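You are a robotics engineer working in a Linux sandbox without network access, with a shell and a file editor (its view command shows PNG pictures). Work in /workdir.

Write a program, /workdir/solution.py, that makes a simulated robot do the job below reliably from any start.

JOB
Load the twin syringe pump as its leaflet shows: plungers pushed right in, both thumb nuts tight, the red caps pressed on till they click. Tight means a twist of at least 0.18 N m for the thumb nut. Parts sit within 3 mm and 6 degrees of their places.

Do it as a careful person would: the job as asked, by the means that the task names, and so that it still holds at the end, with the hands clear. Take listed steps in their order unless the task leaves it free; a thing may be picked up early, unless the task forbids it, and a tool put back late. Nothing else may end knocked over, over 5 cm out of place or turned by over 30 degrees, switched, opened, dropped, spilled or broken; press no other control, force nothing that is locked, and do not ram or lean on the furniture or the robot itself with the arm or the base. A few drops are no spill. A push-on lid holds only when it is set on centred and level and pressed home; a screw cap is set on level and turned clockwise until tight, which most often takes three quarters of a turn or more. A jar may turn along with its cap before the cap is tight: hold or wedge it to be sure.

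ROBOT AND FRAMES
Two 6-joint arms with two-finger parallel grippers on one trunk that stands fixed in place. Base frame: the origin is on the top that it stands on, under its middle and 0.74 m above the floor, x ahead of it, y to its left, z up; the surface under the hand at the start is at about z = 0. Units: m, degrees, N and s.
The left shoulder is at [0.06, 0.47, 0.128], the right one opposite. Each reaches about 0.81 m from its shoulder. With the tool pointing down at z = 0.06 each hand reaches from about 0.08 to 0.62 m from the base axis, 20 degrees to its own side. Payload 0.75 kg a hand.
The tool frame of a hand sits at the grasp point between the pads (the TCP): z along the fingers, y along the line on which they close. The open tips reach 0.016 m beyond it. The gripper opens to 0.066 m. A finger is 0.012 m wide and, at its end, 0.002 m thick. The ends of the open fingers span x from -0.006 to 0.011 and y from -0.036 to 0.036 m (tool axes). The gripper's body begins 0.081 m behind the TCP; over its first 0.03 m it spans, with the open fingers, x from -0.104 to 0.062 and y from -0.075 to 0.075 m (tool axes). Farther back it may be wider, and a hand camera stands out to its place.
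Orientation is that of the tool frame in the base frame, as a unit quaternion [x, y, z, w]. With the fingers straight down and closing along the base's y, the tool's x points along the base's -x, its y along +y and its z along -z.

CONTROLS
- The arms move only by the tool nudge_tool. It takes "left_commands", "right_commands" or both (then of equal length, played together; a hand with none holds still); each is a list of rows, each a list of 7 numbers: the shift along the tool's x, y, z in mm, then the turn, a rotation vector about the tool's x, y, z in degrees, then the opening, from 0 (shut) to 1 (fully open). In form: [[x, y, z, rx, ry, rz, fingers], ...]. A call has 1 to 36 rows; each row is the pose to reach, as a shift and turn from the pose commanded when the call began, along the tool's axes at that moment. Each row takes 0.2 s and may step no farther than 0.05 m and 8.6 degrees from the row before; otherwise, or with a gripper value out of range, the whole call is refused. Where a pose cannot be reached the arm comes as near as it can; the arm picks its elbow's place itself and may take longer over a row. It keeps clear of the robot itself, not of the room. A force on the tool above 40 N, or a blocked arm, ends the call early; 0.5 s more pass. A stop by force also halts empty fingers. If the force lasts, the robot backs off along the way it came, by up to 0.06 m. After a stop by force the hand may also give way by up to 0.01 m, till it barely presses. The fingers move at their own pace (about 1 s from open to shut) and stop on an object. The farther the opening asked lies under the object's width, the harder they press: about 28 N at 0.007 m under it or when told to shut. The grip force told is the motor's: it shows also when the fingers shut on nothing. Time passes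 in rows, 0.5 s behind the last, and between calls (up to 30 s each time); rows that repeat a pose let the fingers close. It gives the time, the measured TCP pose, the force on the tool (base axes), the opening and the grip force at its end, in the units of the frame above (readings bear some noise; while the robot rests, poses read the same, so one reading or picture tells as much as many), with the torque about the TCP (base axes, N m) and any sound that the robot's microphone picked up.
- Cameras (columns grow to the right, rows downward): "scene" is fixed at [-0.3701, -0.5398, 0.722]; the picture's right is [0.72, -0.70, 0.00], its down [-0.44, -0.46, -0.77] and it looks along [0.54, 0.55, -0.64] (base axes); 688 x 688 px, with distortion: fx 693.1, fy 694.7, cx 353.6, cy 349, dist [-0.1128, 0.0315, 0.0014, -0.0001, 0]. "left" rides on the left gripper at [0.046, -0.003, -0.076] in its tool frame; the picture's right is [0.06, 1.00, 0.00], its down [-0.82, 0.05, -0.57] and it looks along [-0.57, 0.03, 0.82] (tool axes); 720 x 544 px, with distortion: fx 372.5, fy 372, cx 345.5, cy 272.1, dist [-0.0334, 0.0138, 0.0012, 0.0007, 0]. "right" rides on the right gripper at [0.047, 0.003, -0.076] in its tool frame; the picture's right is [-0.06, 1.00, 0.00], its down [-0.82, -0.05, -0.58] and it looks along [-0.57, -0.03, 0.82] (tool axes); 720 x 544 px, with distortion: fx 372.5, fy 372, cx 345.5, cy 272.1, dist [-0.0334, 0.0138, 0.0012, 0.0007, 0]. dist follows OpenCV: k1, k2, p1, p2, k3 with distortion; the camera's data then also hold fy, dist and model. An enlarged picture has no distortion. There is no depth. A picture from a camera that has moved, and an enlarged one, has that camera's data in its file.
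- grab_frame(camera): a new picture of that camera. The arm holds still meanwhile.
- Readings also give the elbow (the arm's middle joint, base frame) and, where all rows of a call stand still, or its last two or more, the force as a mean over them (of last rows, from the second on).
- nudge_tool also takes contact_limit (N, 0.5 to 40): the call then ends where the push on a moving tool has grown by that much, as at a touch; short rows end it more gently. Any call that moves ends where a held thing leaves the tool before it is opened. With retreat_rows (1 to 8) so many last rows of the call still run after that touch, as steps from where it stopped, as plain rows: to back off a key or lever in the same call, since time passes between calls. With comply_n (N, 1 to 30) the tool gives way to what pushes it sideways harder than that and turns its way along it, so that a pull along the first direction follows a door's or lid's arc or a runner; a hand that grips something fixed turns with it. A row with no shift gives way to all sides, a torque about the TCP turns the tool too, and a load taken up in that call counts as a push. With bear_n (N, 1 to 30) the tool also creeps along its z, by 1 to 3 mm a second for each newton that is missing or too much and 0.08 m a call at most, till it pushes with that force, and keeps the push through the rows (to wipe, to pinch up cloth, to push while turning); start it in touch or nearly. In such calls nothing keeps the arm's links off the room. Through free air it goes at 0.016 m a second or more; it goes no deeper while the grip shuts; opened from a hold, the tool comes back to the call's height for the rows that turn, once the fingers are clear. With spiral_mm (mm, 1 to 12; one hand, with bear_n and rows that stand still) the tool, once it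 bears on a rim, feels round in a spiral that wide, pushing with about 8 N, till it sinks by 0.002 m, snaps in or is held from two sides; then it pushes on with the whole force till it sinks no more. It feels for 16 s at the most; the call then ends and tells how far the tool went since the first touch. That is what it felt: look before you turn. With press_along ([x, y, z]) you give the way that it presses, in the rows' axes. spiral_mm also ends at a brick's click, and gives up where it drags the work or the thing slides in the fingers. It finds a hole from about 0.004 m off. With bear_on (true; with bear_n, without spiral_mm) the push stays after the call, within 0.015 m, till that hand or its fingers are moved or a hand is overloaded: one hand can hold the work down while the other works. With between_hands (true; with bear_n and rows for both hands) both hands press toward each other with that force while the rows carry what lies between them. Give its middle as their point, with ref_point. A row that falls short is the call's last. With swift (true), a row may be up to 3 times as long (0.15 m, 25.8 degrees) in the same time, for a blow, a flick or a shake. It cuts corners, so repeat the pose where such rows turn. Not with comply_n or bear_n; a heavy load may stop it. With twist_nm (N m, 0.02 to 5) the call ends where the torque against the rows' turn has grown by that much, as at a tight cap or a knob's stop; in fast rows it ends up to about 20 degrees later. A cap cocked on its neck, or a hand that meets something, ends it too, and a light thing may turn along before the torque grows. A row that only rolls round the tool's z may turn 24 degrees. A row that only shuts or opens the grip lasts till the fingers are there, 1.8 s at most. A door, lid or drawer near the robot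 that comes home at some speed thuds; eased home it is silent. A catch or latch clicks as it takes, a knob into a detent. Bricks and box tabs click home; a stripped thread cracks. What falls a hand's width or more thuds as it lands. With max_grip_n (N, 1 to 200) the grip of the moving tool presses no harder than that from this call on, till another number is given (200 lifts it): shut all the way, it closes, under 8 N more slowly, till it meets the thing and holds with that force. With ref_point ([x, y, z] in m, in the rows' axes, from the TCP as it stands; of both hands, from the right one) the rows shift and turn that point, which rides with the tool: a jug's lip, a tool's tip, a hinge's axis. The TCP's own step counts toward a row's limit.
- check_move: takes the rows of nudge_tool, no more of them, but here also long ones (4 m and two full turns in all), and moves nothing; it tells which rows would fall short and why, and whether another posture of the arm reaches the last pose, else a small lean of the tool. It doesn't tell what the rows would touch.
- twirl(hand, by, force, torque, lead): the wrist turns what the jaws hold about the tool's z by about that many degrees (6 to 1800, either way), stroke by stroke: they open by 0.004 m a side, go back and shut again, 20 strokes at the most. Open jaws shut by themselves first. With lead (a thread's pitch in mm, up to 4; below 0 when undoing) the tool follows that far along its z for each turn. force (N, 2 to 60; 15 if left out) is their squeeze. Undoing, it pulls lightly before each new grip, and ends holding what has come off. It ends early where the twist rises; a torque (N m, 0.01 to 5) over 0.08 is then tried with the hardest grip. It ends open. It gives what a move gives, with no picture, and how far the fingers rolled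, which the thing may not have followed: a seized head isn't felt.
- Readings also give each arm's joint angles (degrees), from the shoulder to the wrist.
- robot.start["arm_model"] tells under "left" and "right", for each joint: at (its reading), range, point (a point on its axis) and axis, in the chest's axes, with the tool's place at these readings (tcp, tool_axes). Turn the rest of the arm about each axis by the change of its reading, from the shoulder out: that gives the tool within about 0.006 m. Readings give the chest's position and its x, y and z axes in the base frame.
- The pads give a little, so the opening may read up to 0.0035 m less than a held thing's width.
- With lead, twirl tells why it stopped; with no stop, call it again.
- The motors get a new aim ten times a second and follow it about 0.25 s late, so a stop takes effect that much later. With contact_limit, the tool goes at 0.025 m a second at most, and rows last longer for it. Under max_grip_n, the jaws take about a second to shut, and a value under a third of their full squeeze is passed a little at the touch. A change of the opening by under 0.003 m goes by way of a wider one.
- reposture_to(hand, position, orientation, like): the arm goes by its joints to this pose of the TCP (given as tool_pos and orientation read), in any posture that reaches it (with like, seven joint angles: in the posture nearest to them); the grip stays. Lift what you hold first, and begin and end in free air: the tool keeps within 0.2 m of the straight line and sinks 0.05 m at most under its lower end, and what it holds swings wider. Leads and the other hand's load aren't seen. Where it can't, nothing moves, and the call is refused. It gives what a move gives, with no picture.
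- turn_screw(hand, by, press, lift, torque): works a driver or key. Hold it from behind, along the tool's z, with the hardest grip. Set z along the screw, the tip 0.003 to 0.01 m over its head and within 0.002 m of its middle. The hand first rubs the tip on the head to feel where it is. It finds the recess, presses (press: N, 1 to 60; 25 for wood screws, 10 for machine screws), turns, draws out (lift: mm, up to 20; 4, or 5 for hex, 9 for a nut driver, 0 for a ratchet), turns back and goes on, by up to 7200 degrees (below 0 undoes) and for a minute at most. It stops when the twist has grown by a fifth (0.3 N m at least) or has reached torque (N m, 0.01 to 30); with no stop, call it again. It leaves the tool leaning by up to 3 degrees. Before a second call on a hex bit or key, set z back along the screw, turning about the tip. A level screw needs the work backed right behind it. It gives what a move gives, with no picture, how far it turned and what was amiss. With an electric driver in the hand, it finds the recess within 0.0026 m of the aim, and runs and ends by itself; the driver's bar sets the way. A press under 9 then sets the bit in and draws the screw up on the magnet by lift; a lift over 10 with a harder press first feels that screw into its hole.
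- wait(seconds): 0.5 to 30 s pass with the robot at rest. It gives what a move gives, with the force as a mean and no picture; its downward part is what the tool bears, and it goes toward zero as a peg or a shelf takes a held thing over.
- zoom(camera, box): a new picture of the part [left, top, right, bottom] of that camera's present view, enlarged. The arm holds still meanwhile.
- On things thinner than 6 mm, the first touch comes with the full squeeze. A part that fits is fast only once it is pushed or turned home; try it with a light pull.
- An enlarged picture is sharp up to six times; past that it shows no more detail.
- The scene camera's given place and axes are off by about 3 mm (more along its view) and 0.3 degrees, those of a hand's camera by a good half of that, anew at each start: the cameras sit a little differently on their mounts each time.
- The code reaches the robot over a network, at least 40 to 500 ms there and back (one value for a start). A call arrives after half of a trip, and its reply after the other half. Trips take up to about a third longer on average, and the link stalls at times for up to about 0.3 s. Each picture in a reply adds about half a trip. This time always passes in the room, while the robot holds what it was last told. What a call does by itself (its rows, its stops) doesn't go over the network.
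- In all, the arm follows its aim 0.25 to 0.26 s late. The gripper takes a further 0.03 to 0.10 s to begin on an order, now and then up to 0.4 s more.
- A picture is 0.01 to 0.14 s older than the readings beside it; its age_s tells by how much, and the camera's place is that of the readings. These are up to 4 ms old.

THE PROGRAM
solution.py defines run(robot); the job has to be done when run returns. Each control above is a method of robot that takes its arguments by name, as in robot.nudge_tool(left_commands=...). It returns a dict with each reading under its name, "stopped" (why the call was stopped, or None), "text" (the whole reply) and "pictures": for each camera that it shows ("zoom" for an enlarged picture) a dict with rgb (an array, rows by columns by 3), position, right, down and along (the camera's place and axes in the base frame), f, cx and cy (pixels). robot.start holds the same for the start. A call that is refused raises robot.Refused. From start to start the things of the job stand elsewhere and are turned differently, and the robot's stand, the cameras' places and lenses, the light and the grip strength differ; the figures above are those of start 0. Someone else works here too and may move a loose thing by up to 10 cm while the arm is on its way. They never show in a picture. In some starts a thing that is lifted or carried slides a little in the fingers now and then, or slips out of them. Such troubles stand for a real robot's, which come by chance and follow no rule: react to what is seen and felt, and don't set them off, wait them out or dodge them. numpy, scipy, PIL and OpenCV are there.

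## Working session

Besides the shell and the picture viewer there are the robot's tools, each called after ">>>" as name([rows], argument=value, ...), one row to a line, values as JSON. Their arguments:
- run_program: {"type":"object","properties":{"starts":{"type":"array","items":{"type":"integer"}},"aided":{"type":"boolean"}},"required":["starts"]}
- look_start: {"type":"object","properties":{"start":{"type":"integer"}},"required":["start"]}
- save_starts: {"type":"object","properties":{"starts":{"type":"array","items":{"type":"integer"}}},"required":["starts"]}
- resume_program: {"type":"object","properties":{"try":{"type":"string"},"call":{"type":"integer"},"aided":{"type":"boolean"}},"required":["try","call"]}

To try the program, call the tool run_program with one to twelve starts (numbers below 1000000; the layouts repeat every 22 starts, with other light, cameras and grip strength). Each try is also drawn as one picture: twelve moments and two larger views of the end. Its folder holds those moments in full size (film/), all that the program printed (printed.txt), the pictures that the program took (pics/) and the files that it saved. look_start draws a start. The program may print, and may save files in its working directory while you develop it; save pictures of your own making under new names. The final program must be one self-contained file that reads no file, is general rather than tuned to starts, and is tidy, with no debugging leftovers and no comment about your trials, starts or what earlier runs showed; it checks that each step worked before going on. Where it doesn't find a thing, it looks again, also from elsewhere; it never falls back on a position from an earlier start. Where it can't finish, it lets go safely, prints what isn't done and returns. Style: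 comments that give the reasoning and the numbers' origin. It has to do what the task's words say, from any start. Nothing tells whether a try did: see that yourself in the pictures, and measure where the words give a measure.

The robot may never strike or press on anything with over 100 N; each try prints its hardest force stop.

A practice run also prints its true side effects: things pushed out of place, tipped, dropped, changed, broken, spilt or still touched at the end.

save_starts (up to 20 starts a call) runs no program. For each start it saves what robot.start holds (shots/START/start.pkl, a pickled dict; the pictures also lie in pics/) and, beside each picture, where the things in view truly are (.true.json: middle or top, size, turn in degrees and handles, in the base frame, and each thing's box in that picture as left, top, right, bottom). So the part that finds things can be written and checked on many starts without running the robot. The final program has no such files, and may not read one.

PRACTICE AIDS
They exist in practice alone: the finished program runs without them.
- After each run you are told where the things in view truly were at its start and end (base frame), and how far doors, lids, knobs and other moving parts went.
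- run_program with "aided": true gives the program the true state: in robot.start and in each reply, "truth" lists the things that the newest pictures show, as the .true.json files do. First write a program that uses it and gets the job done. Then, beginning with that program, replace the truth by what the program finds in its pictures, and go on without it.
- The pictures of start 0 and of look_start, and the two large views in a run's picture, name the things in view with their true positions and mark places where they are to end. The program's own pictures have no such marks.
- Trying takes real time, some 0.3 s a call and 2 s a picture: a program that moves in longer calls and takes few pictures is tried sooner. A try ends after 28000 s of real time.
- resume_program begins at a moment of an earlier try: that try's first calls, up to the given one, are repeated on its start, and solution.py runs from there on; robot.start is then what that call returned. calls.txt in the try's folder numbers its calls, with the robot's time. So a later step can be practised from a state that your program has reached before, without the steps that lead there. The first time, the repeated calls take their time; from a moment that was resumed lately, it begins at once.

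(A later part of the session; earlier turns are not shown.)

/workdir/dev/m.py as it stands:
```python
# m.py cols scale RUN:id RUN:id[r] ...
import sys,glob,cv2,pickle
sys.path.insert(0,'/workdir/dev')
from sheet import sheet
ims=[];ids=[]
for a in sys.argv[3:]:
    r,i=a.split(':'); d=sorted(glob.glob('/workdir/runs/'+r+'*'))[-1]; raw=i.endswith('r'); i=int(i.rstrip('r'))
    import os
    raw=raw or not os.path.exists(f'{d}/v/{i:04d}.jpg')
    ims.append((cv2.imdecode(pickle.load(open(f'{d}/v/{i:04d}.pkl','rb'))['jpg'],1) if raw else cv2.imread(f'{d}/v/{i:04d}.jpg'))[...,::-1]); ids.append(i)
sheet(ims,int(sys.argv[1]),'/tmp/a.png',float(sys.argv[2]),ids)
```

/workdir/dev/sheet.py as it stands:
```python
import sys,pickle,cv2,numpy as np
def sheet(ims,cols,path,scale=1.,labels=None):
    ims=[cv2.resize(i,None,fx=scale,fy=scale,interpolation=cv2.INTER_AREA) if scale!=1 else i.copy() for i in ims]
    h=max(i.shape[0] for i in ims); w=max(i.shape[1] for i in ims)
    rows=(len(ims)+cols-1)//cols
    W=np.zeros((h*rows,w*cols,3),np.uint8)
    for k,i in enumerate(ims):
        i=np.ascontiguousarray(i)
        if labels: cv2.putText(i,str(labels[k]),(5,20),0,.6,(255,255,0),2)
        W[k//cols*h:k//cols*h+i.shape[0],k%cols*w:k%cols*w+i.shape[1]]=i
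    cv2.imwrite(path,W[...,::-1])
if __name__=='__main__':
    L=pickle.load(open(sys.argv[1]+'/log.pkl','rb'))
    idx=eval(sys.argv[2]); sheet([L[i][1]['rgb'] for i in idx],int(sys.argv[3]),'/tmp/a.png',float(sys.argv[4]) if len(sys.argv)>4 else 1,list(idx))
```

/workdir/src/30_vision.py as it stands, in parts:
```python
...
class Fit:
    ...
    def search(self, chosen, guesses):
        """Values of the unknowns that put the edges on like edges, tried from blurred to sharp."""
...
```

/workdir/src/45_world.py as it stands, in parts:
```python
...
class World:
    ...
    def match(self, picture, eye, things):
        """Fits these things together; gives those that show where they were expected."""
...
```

```bash
cd /workdir; sed -n '/DROP plunger/,/\[431\] TROUBLE/p' runs/040_start22/log.txt | cut -c1-160 | head -90; python dev/m.py 3 0.7 040_start22:377r 040_start22:381r 040_start22:384r 2>&1 | tail -1; ls runs/040_start22/v | grep pkl | tr '\n' ' '
```

```text
[371] DROP plunger row 10 of 10 at [216.4   9.3  84. ]
[373] TROUBLE test drop
[373] CHECKPOINT seat 5 plunger
[377] look scene pump 0.73/123 board 0.77/283 cam [-0.2  0.8  0.1  0.   0.  -0. ] 0.2s
[378] TRUTH before [([146.0, 135.0, 81.0], -91.0, 90), ([205.0, -8.0, 61.0], -105.0, 26)]
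[381] look left pump 0.90/323 board 0.75/261 cam [ 0.4 -0.3  0.6 -0.1  0.1 -0. ] 0.3s
[381]    guess plunger colour 0.21 support 0.18/52 [246.4 -67.8  18.3] -133 up [ 0.  -1.8 57.3]
[381]    guess plunger colour 0.20 support 0.17/59 [256.4 -55.5  17.4] -116 up [ 0.  -1.8 57.3]
[381]    guess plunger colour 0.16 support 0.13/49 [244.7 -62.3  26. ] -133 up [ 2.5 13.9 55.5]
[381]    guess plunger colour 0.48 support 0.15/34 [ 283.8 -366.2   62.5] 80 up [  0.  -57.3  -0. ]
[381]    guess plunger colour 0.47 support 0.13/33 [ 287.4 -365.8   62.5] -109 up [  0.  -57.3  -0. ]
[381]    guess plunger colour 0.44 support 0.19/39 [ 287.2 -365.3   62.5] 1 up [  0.  -57.3  -0. ]
[381]    guess plunger colour 0.43 support 0.17/40 [ 274.8 -326.9   73.2] 80 up [  0.  -57.3  -0. ]
[381]    guess plunger colour 0.41 support 0.16/45 [ 279.6 -326.9   73.2] -106 up [  0.  -57.3  -0. ]
[381]    guess plunger colour 0.38 support 0.13/42 [ 280.3 -327.3   73.2] 18 up [  0.  -57.3  -0. ]
[381]    guess plunger colour 0.21 support 0.18/91 [215.8   9.1  83.6] 2 up [ 0.2  0.  57.3]
[381]    guess plunger colour 0.21 support 0.42/35 [217.8 131.4  82.8] 1 up [ 0.2 -0.1 57.3]
[383] look scene pump 0.72/187 board 0.72/351 cam [-0.1  1.3  0.1  0.1  0.  -0. ] 0.8s
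[383]    guess plunger colour 0.00 support 0.29/34 [215.8   9.1  83.6] 2 up [ 0.2  0.  57.3]
[383]    guess plunger colour 0.00 support 0.43/16 [217.8 131.4  82.8] 1 up [ 0.2 -0.1 57.3]
[384] look scene pump 0.73/186 board 0.72/280 cam [-0.1  0.4 -0.   0.   0.  -0. ] 0.7s
[384]    guess plunger colour 0.00 support 0.33/34 [215.8   9.1  83.6] 2 up [ 0.2  0.  57.3]
[384]    guess plunger colour 0.00 support 0.41/11 [217.8 131.4  82.8] 1 up [ 0.2 -0.1 57.3]
[387] look right pump 0.00/0 board 0.92/190 | board 0.92/189 cam [ 1.   2.4  1.8  0.  -0.5 -0. ] 0.4s
[387]    guess plunger colour 0.30 support 0.20/56 [ 306.  -505.2   62.5] 22 up [  0.  -57.3  -0. ]
[387]    guess plunger colour 0.23 support 0.15/59 [ 301.6 -507.2   62.5] 106 up [  0.  -57.3  -0. ]
[387]    guess plunger colour 0.20 support 0.23/63 [ 308.5 -506.5   62.5] -57 up [  0.  -57.3  -0. ]
[387]    guess plunger colour 0.16 support 0.21/64 [ 304.4 -510.5   62.5] 179 up [  0.  -57.3  -0. ]
[387]    guess plunger colour 0.00 support 0.00/0 [215.8   9.1  83.6] 2 up [ 0.2  0.  57.3]
[387]    guess plunger colour 0.00 support 0.00/0 [217.8 131.4  82.8] 1 up [ 0.2 -0.1 57.3]
[390] look right pump 0.78/117 board 0.84/242 cam [-1.1 -2.4 -5.1 -0.3  0.1  0.2] 0.3s
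[390]    guess plunger colour 0.00 support 0.58/24 [215.8   9.1  83.6] 2 up [ 0.2  0.  57.3]
[390]    guess plunger colour 0.00 support 0.88/7 [217.8 131.4  82.8] 1 up [ 0.2 -0.1 57.3]
[394] look left pump 0.90/270 board 0.76/248 cam [ 0.  -0.1  0.1 -0.  -0.   0. ] 0.3s
[394] look left plung 0.20/93 cam [0. 0. 0. 0. 0. 0.] 0.5s
[394]    guess plunger colour 0.44 support 0.20/39 [ 284.6 -375.6   62.5] 83 up [  0.  -57.3  -0. ]
[394]    guess plunger colour 0.41 support 0.21/37 [ 289.9 -373.5   62.5] -102 up [  0.  -57.3  -0. ]
[394]    guess plunger colour 0.38 support 0.17/41 [ 291.  -376.6   62.5] -0 up [  0.  -57.3  -0. ]
[394]    guess plunger colour 0.38 support 0.19/42 [ 277.9 -338.7   73.3] 79 up [  0.  -57.3  -0. ]
[394]    guess plunger colour 0.38 support 0.23/39 [ 287.2 -383.3   62.5] -136 up [  0.  -57.3  -0. ]
[394]    guess plunger colour 0.37 support 0.22/39 [ 284.6 -374.1   62.5] 173 up [  0.  -57.3  -0. ]
[397] look left pump 0.86/304 board 0.77/246 cam [ 0.2  0.1 -0.4 -0.1 -0.  -0. ] 0.3s
[397]    guess plunger colour 0.42 support 0.21/36 [ 286.3 -361.5   62.5] -111 up [  0.  -57.3  -0. ]
[397]    guess plunger colour 0.38 support 0.20/46 [ 273.3 -323.    73.4] 78 up [  0.  -57.3  -0. ]
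[397]    guess plunger colour 0.37 support 0.24/36 [ 287.5 -360.    62.5] 7 up [  0.  -57.3  -0. ]
[397]    guess plunger colour 0.37 support 0.22/38 [ 279.4 -322.1   73.4] -101 up [  0.  -57.3  -0. ]
[397]    guess plunger colour 0.37 support 0.20/38 [ 284.2 -362.8   62.5] 97 up [  0.  -57.3  -0. ]
[397]    guess plunger colour 0.33 support 0.23/35 [ 288.4 -367.8   62.5] -49 up [  0.  -57.3  -0. ]
[399] look scene pump 0.73/186 board 0.74/349 cam [-0.   0.5  0.1  0.   0.  -0. ] 1.1s
[400] look scene pump 0.73/181 board 0.72/278 cam [-0.   0.1 -0.   0.   0.   0. ] 0.7s
[403] look right pump 0.00/0 board 0.88/185 | board 0.88/185 cam [ 0.   1.   0.7  0.3 -0.5  0. ] 0.5s
[406] look right pump 0.76/120 board 0.84/240 cam [-0.4 -1.8 -3.5 -0.3  0.3  0.2] 0.3s
[409] look right pump 0.00/0 board 0.92/315 | board 0.92/316 cam [ 0.2  0.3  2.3  0.3 -0.1 -0.1] 0.4s
[412] look right pump 0.80/128 board 0.92/293 cam [-0.8 -1.4 -0.9 -0.1  0.   0. ] 0.2s
[415] look right pump 0.88/228 board 0.93/86 cam [ 1.4 -0.1  0.7 -0.   0.   0.2] 0.2s
[415]    guess plunger colour 0.29 support 0.20/77 [275.7 -59.5  18.5] -107 up [ 0.  -1.8 57.3]
[415]    guess plunger colour 0.25 support 0.43/70 [278.6 -41.8  13.1] -93 up [ 0.  -1.8 57.3]
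[415]    guess plunger colour 0.24 support 0.17/79 [275.8 -59.4  17.7] -107 up [  0.3 -10.   56.4]
[415]    guess plunger colour 0.15 support 0.14/39 [218.2 -65.7  73.4] -128 up [  0.  -57.3  -0. ]
[415]    guess plunger colour 0.15 support 0.19/53 [220.2 -63.   73.4] -50 up [  0.  -57.3  -0. ]
[415]    guess plunger colour 0.14 support 0.20/54 [211.5 -64.8  73.4] 163 up [  0.  -57.3  -0. ]
[415]    guess plunger colour 0.14 support 0.22/55 [216.5 -57.5  73.4] 47 up [  0.  -57.3  -0. ]
[418] look right pump 0.74/202 board 0.92/235 cam [-1.  -0.7 -1.1 -0.  -0.   0. ] 0.2s
[418]    guess plunger colour 0.23 support 0.37/71 [272.  -37.   17.8] -87 up [ 0.  -1.8 57.3]
[418]    guess plunger colour 0.17 support 0.12/59 [164.3 -74.9  73.4] -175 up [  0.  -57.3  -0. ]
[418]    guess plunger colour 0.15 support 0.22/65 [159.1 -70.2  73.4] 133 up [  0.  -57.3  -0. ]
[418]    guess plunger colour 0.15 support 0.28/81 [235.8 -26.9  61.9] -72 up [ 0.  52.9 21.9]
[418]    guess plunger colour 0.14 support 0.24/78 [244.  -14.5  54.8] -57 up [ 0.  40.5 40.5]
[418]    guess plunger colour 0.13 support 0.20/66 [168.8 -68.8  73.4] -35 up [  0.  -57.3  -0. ]
[422] look left pump 0.88/248 board 0.78/151 cam [ 0.3  0.  -1.9 -0.2  0.   0.1] 0.3s
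[422]    guess plunger colour 0.27 support 0.22/40 [ 298.3 -245.9   99.2] -118 up [  0.  -57.3  -0. ]
[422]    guess plunger colour 0.25 support 0.14/37 [ 295.8 -241.5   99.2] 46 up [  0.  -57.3  -0. ]
[422]    guess plunger colour 0.24 support 0.24/41 [ 299.2 -241.6   99.2] -28 up [  0.  -57.3  -0. ]
[422]    guess plunger colour 0.23 support 0.24/40 [ 293.1 -244.5   99.2] 166 up [  0.  -57.3  -0. ]
[422]    guess plunger colour 0.15 support 0.12/38 [ 291.8 -235.1   99.2] 97 up [  0.  -57.3  -0. ]
[422]    guess plunger colour 0.14 support 0.26/41 [ 292.6 -236.3   99.2] -151 up [  0.  -57.3  -0. ]
[425] look left pump 0.89/188 board 0.78/91 cam [ 0.4  1.9  0.4 -0.2 -0.1  0. ] 0.3s
[428] look left pump 0.89/80 board 0.00/0 | pump 0.89/80 cam [ 0.5 -0.1 -0.9 -0.1  0.1  0.2] 0.3s
[431] look left pump 0.76/131 board 0.76/163 cam [-0.1  2.4 -0.1 -0.7  0.1  0.2] 0.2s
[431] TROUBLE not found: plunger
0009.pkl 0010.pkl 0013.pkl 0016.pkl 0017.pkl 0020.pkl 0023.pkl 0024.pkl 0029.pkl 0034.pkl 0042.pkl 0047.pkl 0053.pkl 0057.pkl 0060.pkl 0063.pkl 0065.pkl 0072.pkl 0075.pkl 0078.pkl 0081.pkl 0084.pkl 0092.pkl 0102.pkl 0104.pkl 0106.pkl 0108.pkl 0119.pkl 0122.pkl 0127.pkl 0130.pkl 0135.pkl 0139.pkl 0141.pkl 0151.pkl 0156.pkl 0158.pkl 0163.pkl 0166.pkl 0168.pkl 0172.pkl 0175.pkl 0188.pkl 0191.pkl 0195.pkl 0197.pkl 0202.pkl 0205.pkl 0207.pkl 0218.pkl 0223.pkl 0225.pkl 0233.pkl 0238.pkl 0245.pkl 0249.pkl 0252.pkl 0256.pkl 0258.pkl 0261.pkl 0265.pkl 0267.pkl 0279.pkl 0284.pkl 0286.pkl 0293.pkl 0299.pkl 0301.pkl 0303.pkl 0305.pkl 0308.pkl 0311.pkl 0315.pkl 0317.pkl 0322.pkl 0325.pkl 0327.pkl 0330.pkl 0332.pkl 0345.pkl 0356.pkl 0359.pkl 0362.pkl 0364.pkl 0366.pkl 0370.pkl 0377.pkl 0381.pkl 0383.pkl 0384.pkl 0387.pkl 0390.pkl 0394.pkl 0397.pkl 0399.pkl 0400.pkl 0403.pkl 0406.pkl 0409.pkl 0412.pkl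 0415.pkl 0418.pkl 0422.pkl 0425.pkl 0428.pkl 0431.pkl 0433.pkl 0435.pkl 0436.pkl 0439.pkl 0442.pkl 0445.pkl 0448.pkl 0451.pkl 0454.pkl 0458.pkl 0461.pkl 0464.pkl 0467.pkl 0469.pkl 0471.pkl 0472.pkl 0475.pkl 0478.pkl 0481.pkl 0484.pkl 0487.pkl 0490.pkl 0494.pkl 0497.pkl 0500.pkl 0503.pkl 0505.pkl 0508.pkl 0510.pkl 0515.pkl 0518.pkl 0524.pkl 0528.pkl 0531.pkl 0534.pkl 0537.pkl 0544.pkl 0548.pkl 0550.pkl 0552.pkl 0555.pkl 0559.pkl 0565.pkl 0567.pkl 0583.pkl 0586.pkl 0589.pkl 0591.pkl 0594.pkl 0597.pkl 0599.pkl 0611.pkl 0615.pkl 0619.pkl 0624.pkl 0627.pkl 0634.pkl 0638.pkl 0641.pkl 0644.pkl 0646.pkl 0647.pkl 0650.pkl 0653.pkl 0656.pkl 0659.pkl 0663.pkl 0666.pkl 0669.pkl 0672.pkl 0676.pkl 0679.pkl 0682.pkl 0685.pkl 0688.pkl 0690.pkl 0692.pkl 0697.pkl 0699.pkl 0712.pkl 0717.pkl 0719.pkl 0721.pkl 0727.pkl 0734.pkl 0738.pkl 0741.pkl 0742.pkl 0746.pkl 0748.pkl 0752.pkl 0755.pkl 0757.pkl 0768.pkl 0772.pkl 0777.pkl 0785.pkl 0791.pkl 0793.pkl 0795.pkl 0797.pkl 0804.pkl 0807.pkl 0809.pkl 0812.pkl 0817.pkl 0819.pkl 0821.pkl 0829.pkl 0837.pkl 
```

```bash
cd /workdir; python dev/m.py 3 0.7 040_start22:381r 040_start22:383r 040_start22:394r 040_start22:415r 040_start22:418r 040_start22:422r; cp /tmp/a.png /tmp/a1.png;  python dev/m.py 3 0.7 040_start22:627r 040_start22:634r 040_start22:638r 040_start22:646r 040_start22:647r 040_start22:653r; sed -n '/DROP thumb nut row 3 /,/\[656\] TROUBLE/p' runs/040_start22/log.txt | grep -v 'support 0.[0-4]' | cut -c1-160 | head -70; grep -A12 -e '--- 629 ' runs/040_start22/replies.txt | grep -i heard
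```

```text
[628] DROP thumb nut row 3 of 14 at [305.3   1.1  92.6]
[630] TROUBLE test drop
[630] CHECKPOINT seat 7 thumb nut
[634] look scene pump 0.73/122 board 0.77/279 cam [-0. -0.  0. -0.  0. -0.] 0.2s
[635] TRUTH before [([180.0, 132.0, 113.0], 148.0, 0)]
[638] look left pump 0.89/181 board 0.69/212 cam [ 0.5 -1.7  0.2 -0.4 -0.3 -0.1] 0.2s
[638]    guess thumb nut colour 0.37 support 0.50/13 [ 522.7 -290.1   13. ] -105 up [ 0.  57.3  0. ]
[638]    guess thumb nut colour 0.28 support 0.56/16 [244.4 -35.8  14.7] 6 up [ 0.  52.9 21.9]
[638]    guess thumb nut colour 0.24 support 0.50/24 [261.3 -36.   14.7] 7 up [ 0.  52.9 21.9]
[638]    guess thumb nut colour 0.23 support 0.58/23 [207.7 -30.2  14.7] 2 up [ 0.  52.9 21.9]
[638]    guess thumb nut colour 0.23 support 0.50/28 [127.9 -35.5  16.9] 1 up [ 0.  40.5 40.5]
[638]    guess thumb nut colour 0.21 support 0.53/13 [ 527.  -287.4   14.1] 43 up [ 0.  40.5 40.5]
[638]    ground thumb nut [-36.4  -0.2] 1.8 doubt 0 up [ 0.2 52.  24. ]
[641] look left pump 0.77/185 board 0.69/323 cam [-0.2 -0.2 -0.1 -0.1 -0.1 -0. ] 2.4s
[641] look left thumb 0.16/27 cam [0. 0. 0. 0. 0. 0.] 0.4s
[644] look left pump 0.87/177 board 0.73/312 cam [ 0.3  0.1 -0.  -0.   0.  -0.1] 0.2s
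[646] look scene pump 0.70/170 board 0.73/352 cam [-0.   0.2  0.   0.   0.  -0. ] 0.6s
[647] look scene pump 0.71/168 board 0.73/274 cam [-0.  0. -0.  0.  0.  0.] 0.6s
[650] look right pump 0.00/0 board 0.89/211 | board 0.89/211 cam [-0.1  0.8 -0.8  0.5 -0.4  0.1] 0.3s
[650]    guess thumb nut colour 0.27 support 0.56/23 [ 132.6 -254.7   24. ] 176 up [ 0.  57.3  0. ]
[650]    guess thumb nut colour 0.14 support 0.66/14 [ 339.1 -124.2   14.7] -120 up [ 0.  52.9 21.9]
[650]    ground thumb nut [56.9 -5. ] -4.8 doubt 14 up [ 0.2 57.3 -0.5]
[653] look right pump 0.83/138 board 0.91/364 cam [-0.6 -0.4 -0.   0.1  0.4  0.2] 0.3s
[653]    ground thumb nut [57.3 -1.3] -5.0 doubt 7 up [-1.1 55.2 15.5]
[653] look right thumb 0.79/22 cam [-0.   0.1 -0.   0.   0.   0. ] 0.4s
[653] RELOCATED thumb nut [ 134.5 -233.8   26. ] up in its axes [-2.6 96.  27.8]
[653] plan thumb nut cost 16.8 right grip 16 gape 6 [ 235.  -120.     9.7    0.     0.     1. ]
[656] look right board 0.91/142 thumb 0.43/23 | board 0.91/139 cam [-0.3  0.4 -0.3  0.3  0.  -0.2] 0.9s
[656] TROUBLE the picture does not show the thumb nut as expected
```

View /tmp/a1.png

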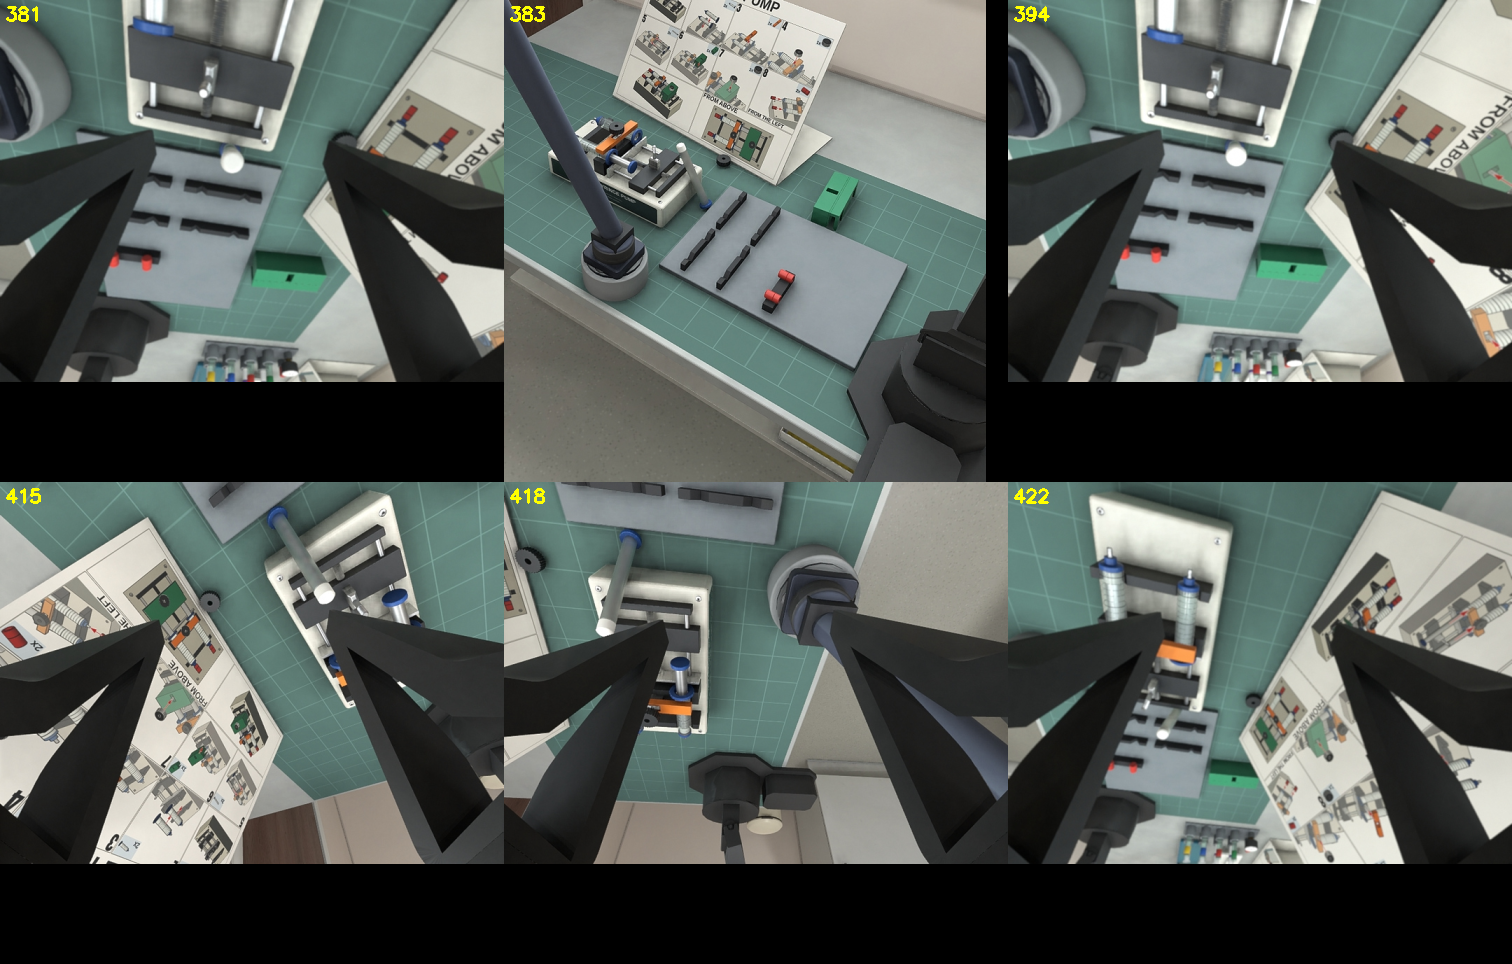

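View /tmp/a.png

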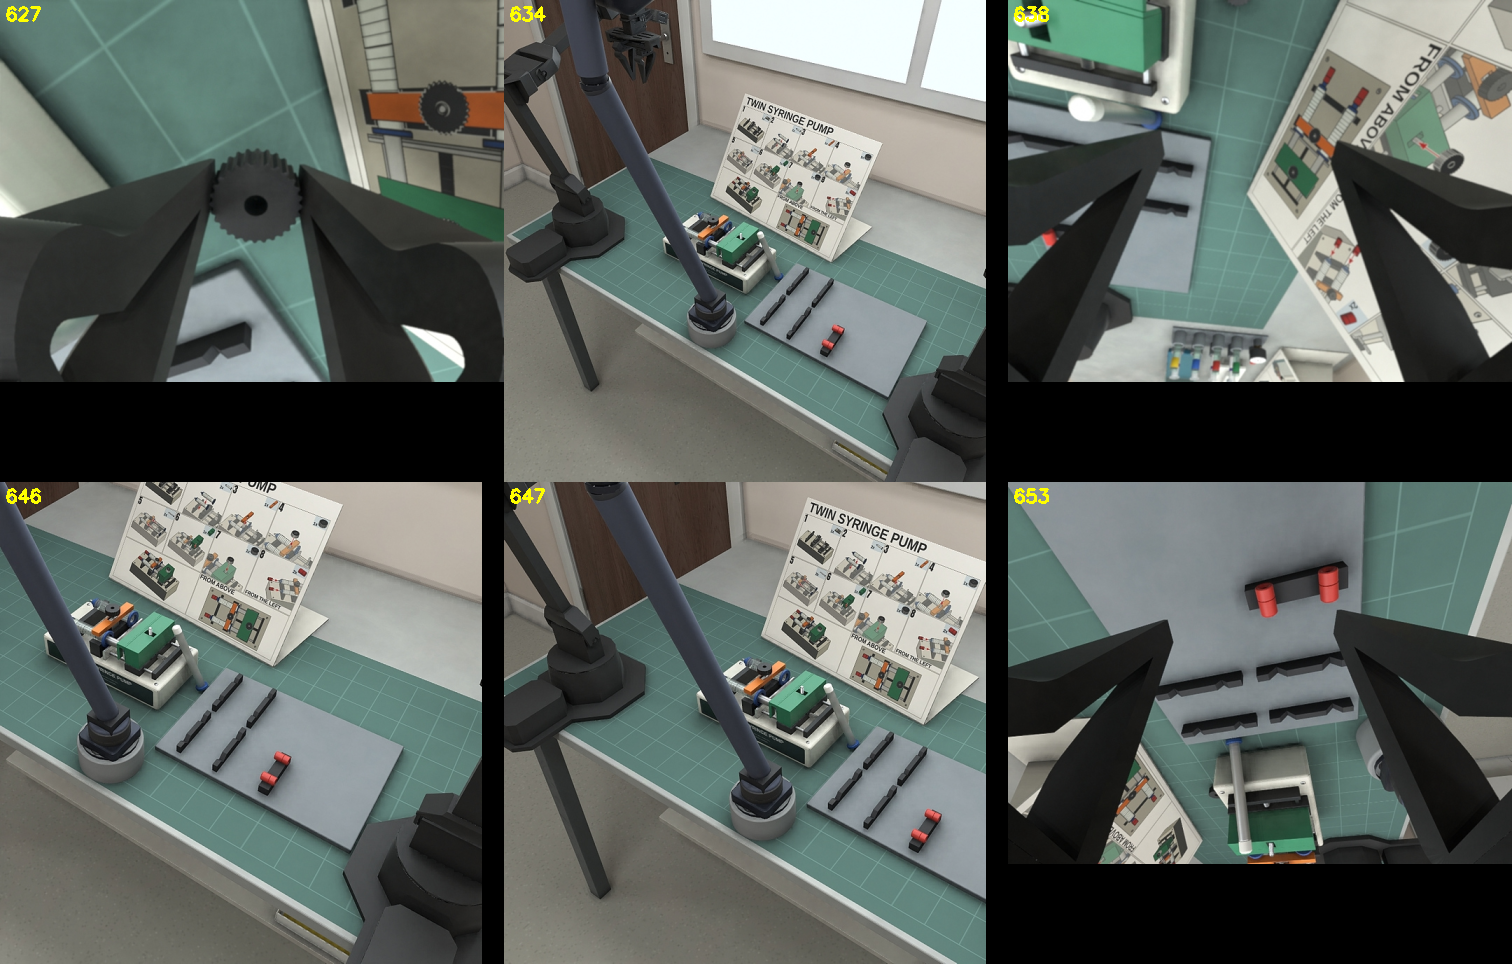

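```bash
cd /workdir; sed -n '/\[195\] RELOCATED/,/\[231\] TROUBLE/p' runs/040_start23/log.txt | grep -v 'support 0.[0-5]' | cut -c1-170 | head -60; sed -n '/\[927\] DROP/,/\[950\]/p' runs/040_start29/log.txt | grep -v 'support 0.[0-5]' | cut -c1-170 | head -50; python dev/m.py 3 0.7 040_start23:220 040_start23:224 040_start23:227 040_start29:937 040_start29:940 040_start29:941
```

```text
[195] RELOCATED clamp bar [ 162.6 -155.    34.3] up in its axes [-7.6 99.7  0.6]
[199] look left pump 0.90/315 board 0.84/216 cam [-0.3 -0.2 -0.3 -0.1  0.   0.1] 0.4s
[199] look left barre 0.85/92 cam [ 0.  0. -0.  0. -0. -0.] 0.2s
[199] look left barre 0.86/78 cam [-0.  0. -0.  0.  0.  0.] 0.1s
[199] plan clamp bar cost 48.0 right grip 71 gape 6 [ 400.  -243.1    6.1    0.     0.8    0.6]
[204]    ground clamp bar [-0.7  1.3] 0.6 doubt 14 up [-0.8 57.3 -0.9]
[204] look right pump 0.96/32 board 0.82/382 clamp 0.91/153 cam [-1.3 -0.3  0.6  0.1  0.2  0.1] 0.3s
[207]    ground clamp bar [1.  3.5] 0.8 doubt 14 up [ 0.1 57.2 -3. ]
[207] look right pump 0.96/19 board 0.80/315 clamp 0.92/186 cam [ 0.4  0.2  0.3  0.2 -0.2 -0.1] 0.3s
[210]    ground clamp bar [3.6 5.7] 0.8 doubt 14 up [ 1.7 57.  -5.2]
[210] look right pump 0.00/0 board 0.80/263 clamp 0.93/222 | board 0.79/262 clamp 0.93/221 cam [-0.2  0.2 -0.8  0.1  0.   0.1] 0.5s
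[214] look right pump 0.96/12 board 0.87/306 clamp 0.97/99 cam [ 1.  -0.2  0.9 -0.1 -0.2 -0.1] 0.2s
[214] held [24.1 -4.1 14.8] 0.008 22.2
[215] DROP clamp bar row 25 of 30 at [ 405.9 -233.9  167.4]
[216] SOUND heard: thud
[217] TROUBLE test drop
[217] CHECKPOINT seat 2 clamp bar
[220] look scene pump 0.71/194 board 0.86/288 cam [ 0.  -0.3 -0.  -0.  -0.   0. ] 0.2s
[221] TRUTH before [([404.0, -234.0, 5.0], -106.0, 0)]
[224] look right pump 0.00/0 board 0.79/114 | board 0.79/116 cam [-2.   1.6 -0.5 -0.5 -0.3 -0.2] 0.6s
[224]    guess clamp bar colour 0.99 support 0.95/69 [ 411.8 -236.6    4.1] 163 up [ 0.   0.  57.3]
[224]    guess clamp bar colour 0.98 support 0.95/70 [ 411.4 -237.5    4.1] -16 up [ 0.   0.  57.3]
[224]    guess clamp bar colour 0.76 support 0.83/56 [ 414.4 -238.7    8. ] -17 up [ 0.  57.3  0. ]
[224]    guess clamp bar colour 0.74 support 0.80/56 [ 404.  -236.2    8. ] 162 up [ 0.  57.3  0. ]
[224]    guess clamp bar colour 0.71 support 0.67/70 [ 391.6 -231.3    4.1] 167 up [ 0.   0.  57.3]
[224]    guess clamp bar colour 0.69 support 0.65/69 [ 432.9 -243.4    4.1] -14 up [ 0.   0.  57.3]
[224]    guess clamp bar colour 0.80 support 0.85/55 [ 410.9 -237.     8.6] 167 up [ 0.  40.5 40.5]
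[224]    guess clamp bar colour 0.78 support 0.89/67 [ 409.  -237.8    8.6] -14 up [ 0.  40.5 40.5]
[224]    guess clamp bar colour 0.76 support 0.96/70 [ 410.  -237.     6.8] -17 up [ 0.  21.9 52.9]
[224]    guess clamp bar colour 0.74 support 0.83/56 [ 411.7 -236.8    6.8] 166 up [ 0.  21.9 52.9]
[224]    guess clamp bar colour 0.74 support 0.71/68 [ 410.3 -237.7    9. ] 164 up [ 0.  52.9 21.9]
[224]    guess clamp bar colour 0.71 support 0.83/54 [ 411.1 -238.5    9. ] -15 up [ 0.  52.9 21.9]
[224]    guess clamp bar colour 0.46 support 0.64/50 [ 386.7 -230.6    6.8] -17 up [ 0.  21.9 52.9]
[224]    guess clamp bar colour 0.46 support 0.70/55 [ 430.9 -243.2    9. ] -19 up [ 0.  52.9 21.9]
[224]    ground clamp bar [57.3 57.3] -3.9 doubt 14 up [ 2.6 14.9 55.3]
[227] look right board 0.00/0 cam [0. 0. 0. 0. 0. 0.] 0.5s
[227]    ground clamp bar [-0.9  2. ] 1.0 doubt 14 up [ 1.4  1.2 57.3]
[227] look right clamp 0.97/84 cam [-0.4  1.   1.1 -0.4 -0.  -0.1] 0.1s
[227] RELOCATED clamp bar [ 410.8 -236.4    6. ] up in its axes [  2.4   2.  100. ]
[231] look left pump 0.90/309 board 0.85/237 cam [ 0.1  0.  -0.2 -0.   0.  -0. ] 0.3s
[231] look left barre 0.87/93 cam [ 0.  0. -0.  0. -0. -0.] 0.1s
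[231] look left barre 0.83/81 cam [-0.  0. -0.  0.  0.  0.] 0.1s
[231] TROUBLE no hand can take the clamp bar as it lies
[927] DROP cap row 7 of 11 at [114.3 -86.2  73.9]
[929] TROUBLE test drop
[929] CHECKPOINT seat 8 cap
[933] look scene pump 0.77/140 board 0.92/304 cam [-0.1 -0.1  0.  -0.   0.  -0. ] 0.2s
[934] TRUTH before [([80.0, -226.0, 29.0], 0.0, 90), ([118.0, -105.0, 21.0], -98.0, 0)]
[937] look right pump 0.91/162 board 0.88/507 cam [ 1.3 -0.6  0.2 -0.1  0.1 -0.1] 0.3s
[937]    guess cap colour 0.51 support 0.96/21 [ 115.1 -107.1   21.6] 142 up [ 0.  57.3  0. ]
[937]    guess cap colour 0.48 support 0.96/21 [ 114.7 -108.8   21.6] 23 up [ 0.  57.3  0. ]
[937]    guess cap colour 0.45 support 0.86/25 [ 115.2 -107.1   21.6] 39 up [  0.  -57.3   0. ]
[937]    guess cap colour 0.44 support 0.95/21 [ 116.4 -108.1   21.6] -93 up [ 0.  57.3  0. ]
[937]    guess cap colour 0.34 support 0.72/22 [ 114.2 -107.3   22.3] 150 up [  0.  -40.5 -40.5]
[937]    guess cap colour 0.33 support 0.86/25 [ 114.1 -104.4   22.7] -145 up [  0.  -52.9 -21.9]
[937]    guess cap colour 0.32 support 0.72/23 [ 117.  -107.5   22.3] -161 up [  0.  -40.5 -40.5]
[937]    guess cap colour 0.30 support 0.94/20 [ 117.2 -103.6   22.5] 143 up [ 0.  52.9 21.9]
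[937]    guess cap colour 0.30 support 0.95/21 [ 113.7 -103.8   22.5] -154 up [ 0.  52.9 21.9]
[937]    guess cap colour 0.28 support 0.65/21 [ 117.  -102.9   22.5] -89 up [ 0.  52.9 21.9]
[937]    ground cap [-1.6 -0.3] -0.7 doubt 0 up [ 0.2 57.3  0.2]
[940] look right pump 0.92/115 board 0.88/580 cam [-0.3  0.1  0.1  0.1 -0.1  0. ] 0.3s
[940]    ground cap [-0.6 -0.1] -0.1 doubt 0 up [ 0.2 57.3  0.2]
[940] look right cap 0.93/27 cam [-0.  0.  0.  0.  0.  0.] 0.4s
[941]    ground cap [-0.7 -0. ] -0.4 doubt 0 up [ 0.4 57.3  0.5]
[941] look right cap 0.88/84 cam [-0.1  0.1 -0.1 -0.  -0.  -0. ] 0.2s
[941] groove -3.5 0.9308291342189647
[941]    guess cap colour 0.51 support 0.92/26 [ 115.8 -108.1   21.6] 133 up [ 0.  57.3  0. ]
[941]    guess cap colour 0.48 support 0.95/26 [ 115.5 -109.5   21.6] -20 up [ 0.  57.3  0. ]
[941]    guess cap colour 0.45 support 0.84/30 [ 115.2 -108.    21.6] 62 up [  0.  -57.3   0. ]
[941]    guess cap colour 0.45 support 0.84/30 [ 114.6 -108.1   21.6] -113 up [  0.  -57.3   0. ]
[941]    guess cap colour 0.37 support 0.82/29 [ 113.5 -104.5   22.7] -147 up [  0.  -52.9 -21.9]
[941]    guess cap colour 0.34 support 0.93/25 [ 113.  -104.2   22.5] -151 up [ 0.  52.9 21.9]
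[941]    guess cap colour 0.33 support 0.76/29 [ 116.1 -109.6   22.2] -179 up [  0.  -40.5 -40.5]
[941]    ground cap [-1.4  0.1] -0.6 doubt 0 up [ 0.1 57.3 -0.4]
[944] look right pump 0.91/109 board 0.88/596 cam [ 0.2 -0.1 -0.   0.1  0.   0. ] 0.3s
[944]    ground cap [-0.7  0.1] -0.1 doubt 0 up [ 0.  57.3 -0.4]
[944] look right cap 0.94/27 cam [-0.  0.  0.  0.  0.  0.] 0.3s
[945]    ground cap [-0.7 -0. ] -0.4 doubt 0 up [-0.1 57.3 -0.6]
[945] look right cap 0.88/84 cam [-0.2  0.1 -0.1  0.  -0.  -0. ] 0.2s
[945] groove -0.4999999999999973 0.9296333002973242
[945]    guess cap colour 0.51 support 0.95/26 [ 115.1 -108.5   21.6] 136 up [ 0.  57.3  0. ]
[945]    guess cap colour 0.47 support 0.95/26 [ 115.2 -108.6   21.6] -36 up [ 0.  57.3  0. ]
[945]    guess cap colour 0.44 support 0.84/30 [ 115.1 -108.6   21.6] 55 up [  0.  -57.3   0. ]
[945]    guess cap colour 0.43 support 0.84/30 [ 114.6 -108.6   21.6] -111 up [  0.  -57.3   0. ]
[945]    guess cap colour 0.33 support 0.77/28 [ 114.4 -105.5   22.8] -150 up [  0.  -52.9 -21.9]
[945]    guess cap colour 0.32 support 0.77/28 [ 116.3 -109.7   22.3] -169 up [  0.  -40.5 -40.5]
[945]    guess cap colour 0.30 support 0.92/24 [ 113.4 -104.8   22.5] -153 up [ 0.  52.9 21.9]
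[945]    guess cap colour 0.27 support 0.76/21 [ 117.7 -104.5   22.5] -106 up [ 0.  52.9 21.9]
[945]    ground cap [-1.5 -0.1] -0.2 doubt 0 up [ 0.2 57.3  0.3]
[948] look right pump 0.91/108 board 0.88/596 cam [ 0.1  0.2  0.2 -0.   0.   0. ] 0.3s
[948]    ground cap [-0.6  0.1] -0.3 doubt 0 up [ 0.2 57.3  0.2]
[948] look right cap 0.95/26 cam [-0.  0. -0.  0.  0.  0.] 0.4s
[949]    ground cap [-0.7 -0. ] -0.4 doubt 0 up [ 0.5 57.3  0.4]
```

View /tmp/a.png

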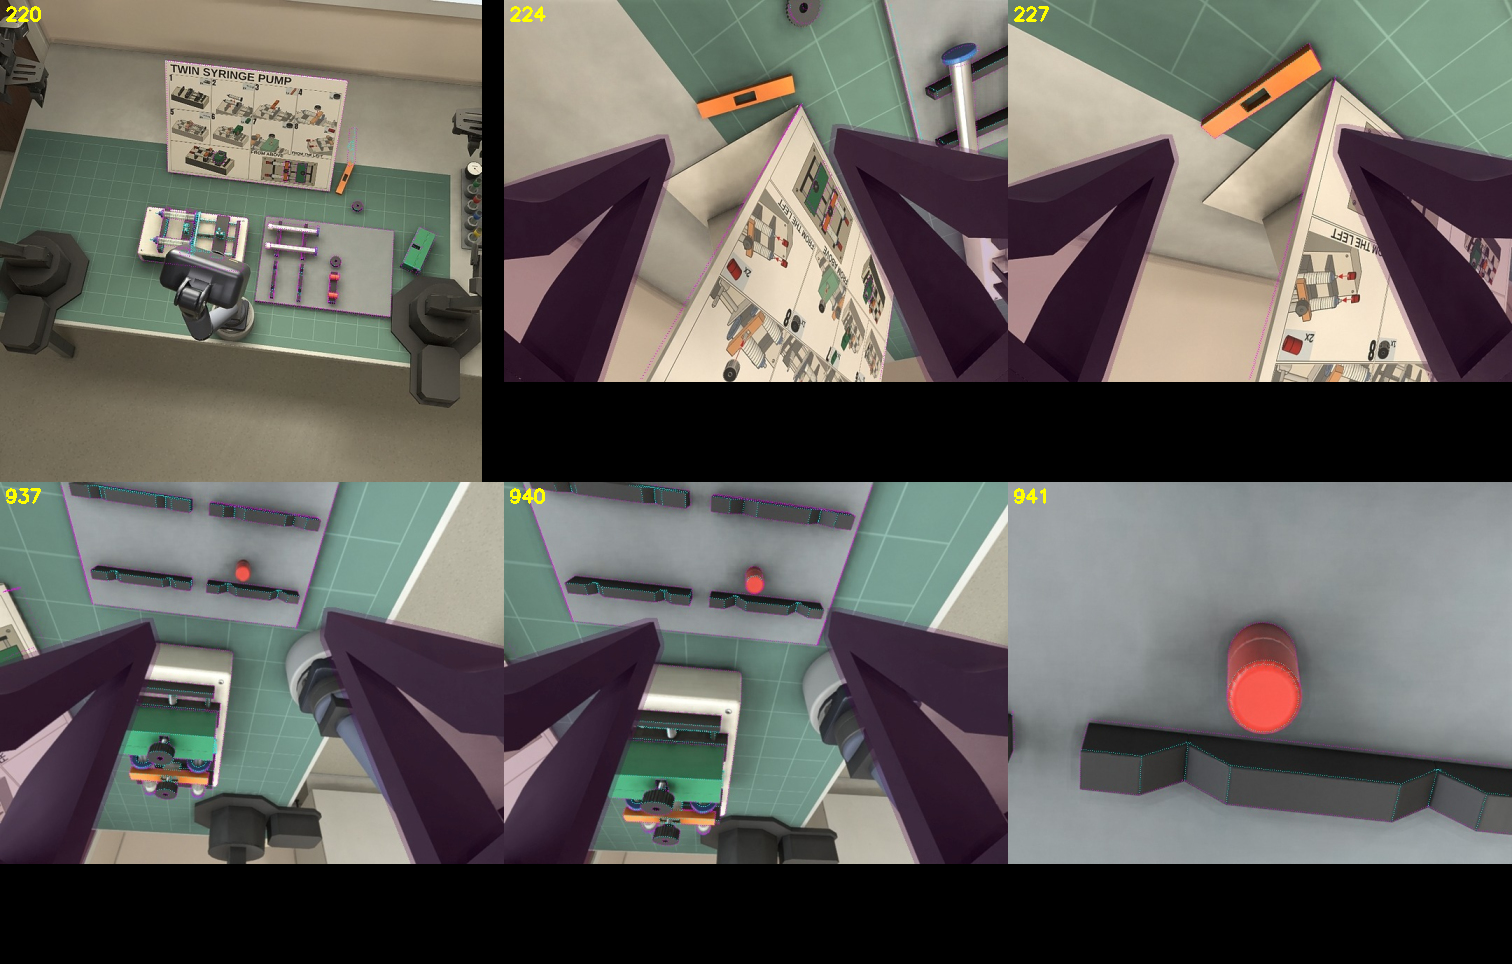

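```bash
cd /workdir; cat > dev/finds.py <<'EOF'
import re,glob,sys,numpy as np,collections
for d in sorted(glob.glob('/workdir/runs/%s*'%sys.argv[1])):
    truth=None; G=collections.OrderedDict(); eye={}
    for l in open(d+'/log.txt'):
        n=int(re.match(r'\[(\d+)\]',l).group(1)) if l[0]=='[' else 0
        if 'TRUTH' in l: truth=eval(l.split('before')[1])
        m=re.match(r'\[\d+\] look (\w+)',l)
        if m: eye[n]=m.group(1)
        m=re.search(r'guess (.*) colour (\S+) support (\S+)/(\d+) \[(.*?)\] \S+ up \[(.*?)\]',l)
        if m and truth is not None:
            c,s,k=float(m[2]),float(m[3]),int(m[4]); p=np.array(m[5].split(),float)
            if s>.55 and k>8: G.setdefault((n,m[1]),[]).append((k*(1.7*s-.7)*(1+2*c),c,s,k,min([np.linalg.norm(p-t[0]) for t in truth]+[999]),m[6]))
    for (n,name),g in G.items():
        b=max(g); print(d[-7:],n,eye.get(n),name,'colour %.2f (best %.2f) support %.2f/%d off %.0f'%(b[1],max(x[1] for x in g),*b[2:5]),b[5],'   FALSE' if b[4]>25 else '')
EOF
python dev/finds.py 040 | sort -k4,4 -s | cut -c1-130
```

```text
start22 57 left barrel colour 0.38 (best 0.38) support 0.83/86 off 7  0.1 -0.  57.3 
start23 52 left barrel colour 0.47 (best 0.47) support 0.87/49 off 10  0.  52.9 21.9 
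start23 114 right barrel colour 0.67 (best 0.67) support 0.83/86 off 6  0.  52.9 21.9 
start29 55 right barrel colour 0.37 (best 0.42) support 0.76/56 off 6  0.  21.9 52.9 
start29 137 right barrel colour 0.45 (best 0.45) support 0.90/65 off 8 -0.2  8.5 56.7 
start29 173 right barrel colour 0.51 (best 0.51) support 0.85/56 off 16  0.  -3.8 57.2 
start32 90 left barrel colour 0.37 (best 0.37) support 0.87/84 off 10 -0.  -0.1 57.3 
start22 738 left cap colour 0.92 (best 0.92) support 0.93/21 off 3  0.   0.  57.3 
start23 1011 right cap colour 0.63 (best 0.82) support 0.89/30 off 6   0.  -21.9 -52.9 
start23 1102 right cap colour 0.77 (best 0.77) support 0.92/21 off 4  0.   0.  57.3 
start29 937 right cap colour 0.51 (best 0.51) support 0.96/21 off 4  0.  57.3  0.  
start29 941 right cap colour 0.48 (best 0.51) support 0.95/26 off 5  0.  57.3  0.  
start29 945 right cap colour 0.51 (best 0.51) support 0.95/26 off 5  0.  57.3  0.  
start29 949 right cap colour 0.52 (best 0.52) support 0.95/26 off 4  0.  57.3  0.  
start29 953 right cap colour 0.51 (best 0.51) support 0.95/26 off 5  0.  57.3  0.  
start29 957 right cap colour 0.50 (best 0.50) support 0.95/27 off 4  0.  57.3  0.  
start29 961 right cap colour 0.50 (best 0.50) support 0.94/26 off 4  0.  57.3  0.  
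start29 965 right cap colour 0.50 (best 0.50) support 0.95/27 off 5  0.  57.3  0.  
start29 972 right cap colour 0.53 (best 0.53) support 0.95/21 off 5  0.  57.3  0.  
start29 976 right cap colour 0.51 (best 0.51) support 0.95/28 off 5  0.  57.3  0.  
start29 980 right cap colour 0.46 (best 0.49) support 0.96/27 off 5  0.  57.3  0.  
start29 984 right cap colour 0.46 (best 0.49) support 0.95/27 off 4  0.  57.3  0.  
start29 988 right cap colour 0.49 (best 0.49) support 0.95/27 off 5  0.  57.3  0.  
start29 992 right cap colour 0.49 (best 0.49) support 0.95/27 off 4  0.  57.3  0.  
start29 996 right cap colour 0.51 (best 0.51) support 0.95/27 off 5  0.  57.3  0.  
start29 1000 right cap colour 0.51 (best 0.51) support 0.95/26 off 4  0.  57.3  0.  
start29 1007 right cap colour 0.52 (best 0.53) support 0.95/22 off 6  0.  57.3  0.  
start29 1011 right cap colour 0.50 (best 0.50) support 0.95/27 off 6  0.  57.3  0.  
start29 1015 right cap colour 0.49 (best 0.51) support 0.95/28 off 6  0.  57.3  0.  
start29 1019 right cap colour 0.51 (best 0.51) support 0.95/27 off 5  0.  57.3  0.  
start29 1023 right cap colour 0.49 (best 0.50) support 0.96/27 off 6  0.  57.3  0.  
start29 1027 right cap colour 0.49 (best 0.51) support 0.96/27 off 6  0.  57.3  0.  
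start29 1031 right cap colour 0.49 (best 0.51) support 0.95/28 off 6  0.  57.3  0.  
start29 1035 right cap colour 0.49 (best 0.49) support 0.95/26 off 5  0.  57.3  0.  
start29 1060 right cap colour 0.53 (best 0.53) support 0.96/20 off 2  0.   0.  57.3 
start32 728 right cap colour 0.69 (best 0.93) support 0.88/28 off 9   0.  -21.9 -52.9 
start32 822 right cap colour 0.70 (best 0.94) support 0.87/27 off 10   0.  -21.9 -52.9 
start32 855 left cap colour 0.47 (best 0.64) support 0.85/22 off 95  0.  21.9 52.9    FALSE
start32 872 left cap colour 0.63 (best 0.65) support 0.94/20 off 97  0.   0.  57.3    FALSE
start23 192 right clamp bar colour 0.40 (best 0.48) support 0.84/75 off 18  0.  57.3  0.  
start23 224 right clamp bar colour 0.98 (best 0.99) support 0.95/70 off 8  0.   0.  57.3 
start23 237 right clamp bar colour 0.99 (best 0.99) support 0.95/70 off 7  1.4  1.2 57.3 
start23 250 right clamp bar colour 0.98 (best 0.98) support 0.97/70 off 7  0.   0.  57.3 
start29 250 right clamp bar colour 0.99 (best 0.99) support 0.95/70 off 5  0.   0.  57.3 
start32 138 right clamp bar colour 0.56 (best 0.56) support 0.96/73 off 12  0.   0.  57.3 
start32 201 left clamp bar colour 0.48 (best 0.48) support 0.96/71 off 15  0.   0.  57.3 
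start22 390 right plunger colour 0.00 (best 0.00) support 0.58/24 off 30  0.2  0.  57.3    FALSE
start23 367 right plunger colour 0.41 (best 0.41) support 0.84/56 off 5  0.  -1.8 57.3 
start23 454 right plunger colour 0.55 (best 0.55) support 0.87/73 off 8  0.  -1.8 57.3 
start23 510 right plunger colour 0.56 (best 0.56) support 0.84/79 off 10  0.  -1.8 57.3 
start29 514 left plunger colour 0.46 (best 0.46) support 0.84/50 off 2  0.  -1.8 57.3 
start22 249 left thumb nut colour 0.79 (best 0.84) support 0.85/19 off 4  0.   0.  57.3 
start22 638 left thumb nut colour 0.23 (best 0.28) support 0.58/23 off 192  0.  52.9 21.9    FALSE
start22 650 right thumb nut colour 0.27 (best 0.27) support 0.56/23 off 400  0.  57.3  0.     FALSE
start22 663 right thumb nut colour 0.85 (best 0.85) support 0.78/17 off 379 -1.5 55.  15.9    FALSE
start22 676 right thumb nut colour 0.86 (best 0.86) support 0.81/18 off 379 -1.5 54.2 18.4    FALSE
start23 284 right thumb nut colour 0.91 (best 0.92) support 0.90/28 off 5  0.   0.  57.3 
start23 308 left thumb nut colour 0.88 (best 0.91) support 0.88/23 off 4  0.   0.  57.3 
start23 859 right thumb nut colour 0.79 (best 0.91) support 0.90/31 off 6   0.    0.  -57.3 
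start23 888 right thumb nut colour 0.77 (best 0.85) support 0.94/24 off 6  0.   0.  57.3 
start23 917 scene thumb nut colour 0.74 (best 0.81) support 0.95/14 off 4 -22.8  22.8  47.3 
start29 346 right thumb nut colour 0.67 (best 0.67) support 0.71/27 off 7  0.   0.  57.3 
start29 377 right thumb nut colour 0.58 (best 0.58) support 0.83/23 off 4  0.   0.  57.3 
start29 867 right thumb nut colour 0.73 (best 0.75) support 0.79/28 off 7  0.   0.  57.3 
start32 263 right thumb nut colour 0.89 (best 0.91) support 0.84/24 off 9  0.   0.  57.3 
start32 305 right thumb nut colour 0.96 (best 0.96) support 0.90/21 off 10  0.   0.  57.3 
start32 572 right thumb nut colour 0.91 (best 0.91) support 0.83/26 off 9  0.   0.  57.3 
start32 620 right thumb nut colour 0.76 (best 0.76) support 0.79/27 off 13  0.   0.  57.3 
start32 661 right thumb nut colour 0.76 (best 0.76) support 0.90/25 off 9  0.   0.  57.3 
start22 528 right yoke colour 0.81 (best 0.81) support 0.97/75 off 17  0.   0.  57.3 
start23 654 right yoke colour 0.89 (best 0.89) support 0.93/76 off 3  0.   0.  57.3 
start23 674 right yoke colour 0.88 (best 0.99) support 0.75/161 off 7   0.    0.  -57.3 
start23 698 right yoke colour 0.59 (best 0.61) support 0.64/169 off 12  0.   0.  57.3 
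start23 711 right yoke colour 0.65 (best 0.65) support 0.59/152 off 7   3.2 -11.1  56.1 
start23 714 right yoke colour 0.62 (best 0.62) support 0.60/170 off 6  0.  57.3  0.  
start23 756 left yoke colour 0.81 (best 0.81) support 0.87/88 off 4 -57.3   0.    0.  
start29 632 scene yoke colour 0.90 (best 0.99) support 0.84/53 off 7   0.  -57.3   0.  
start29 664 left yoke colour 0.88 (best 0.90) support 0.83/95 off 4  0.  57.3  0.  
start29 731 left yoke colour 0.80 (best 0.85) support 0.82/133 off 5   0.  -57.3   0.  
start29 801 left yoke colour 0.72 (best 0.75) support 0.75/128 off 4 57.3  0.   0.  
start32 499 right yoke colour 0.92 (best 0.92) support 0.96/144 off 10  0.   0.  57.3 
```

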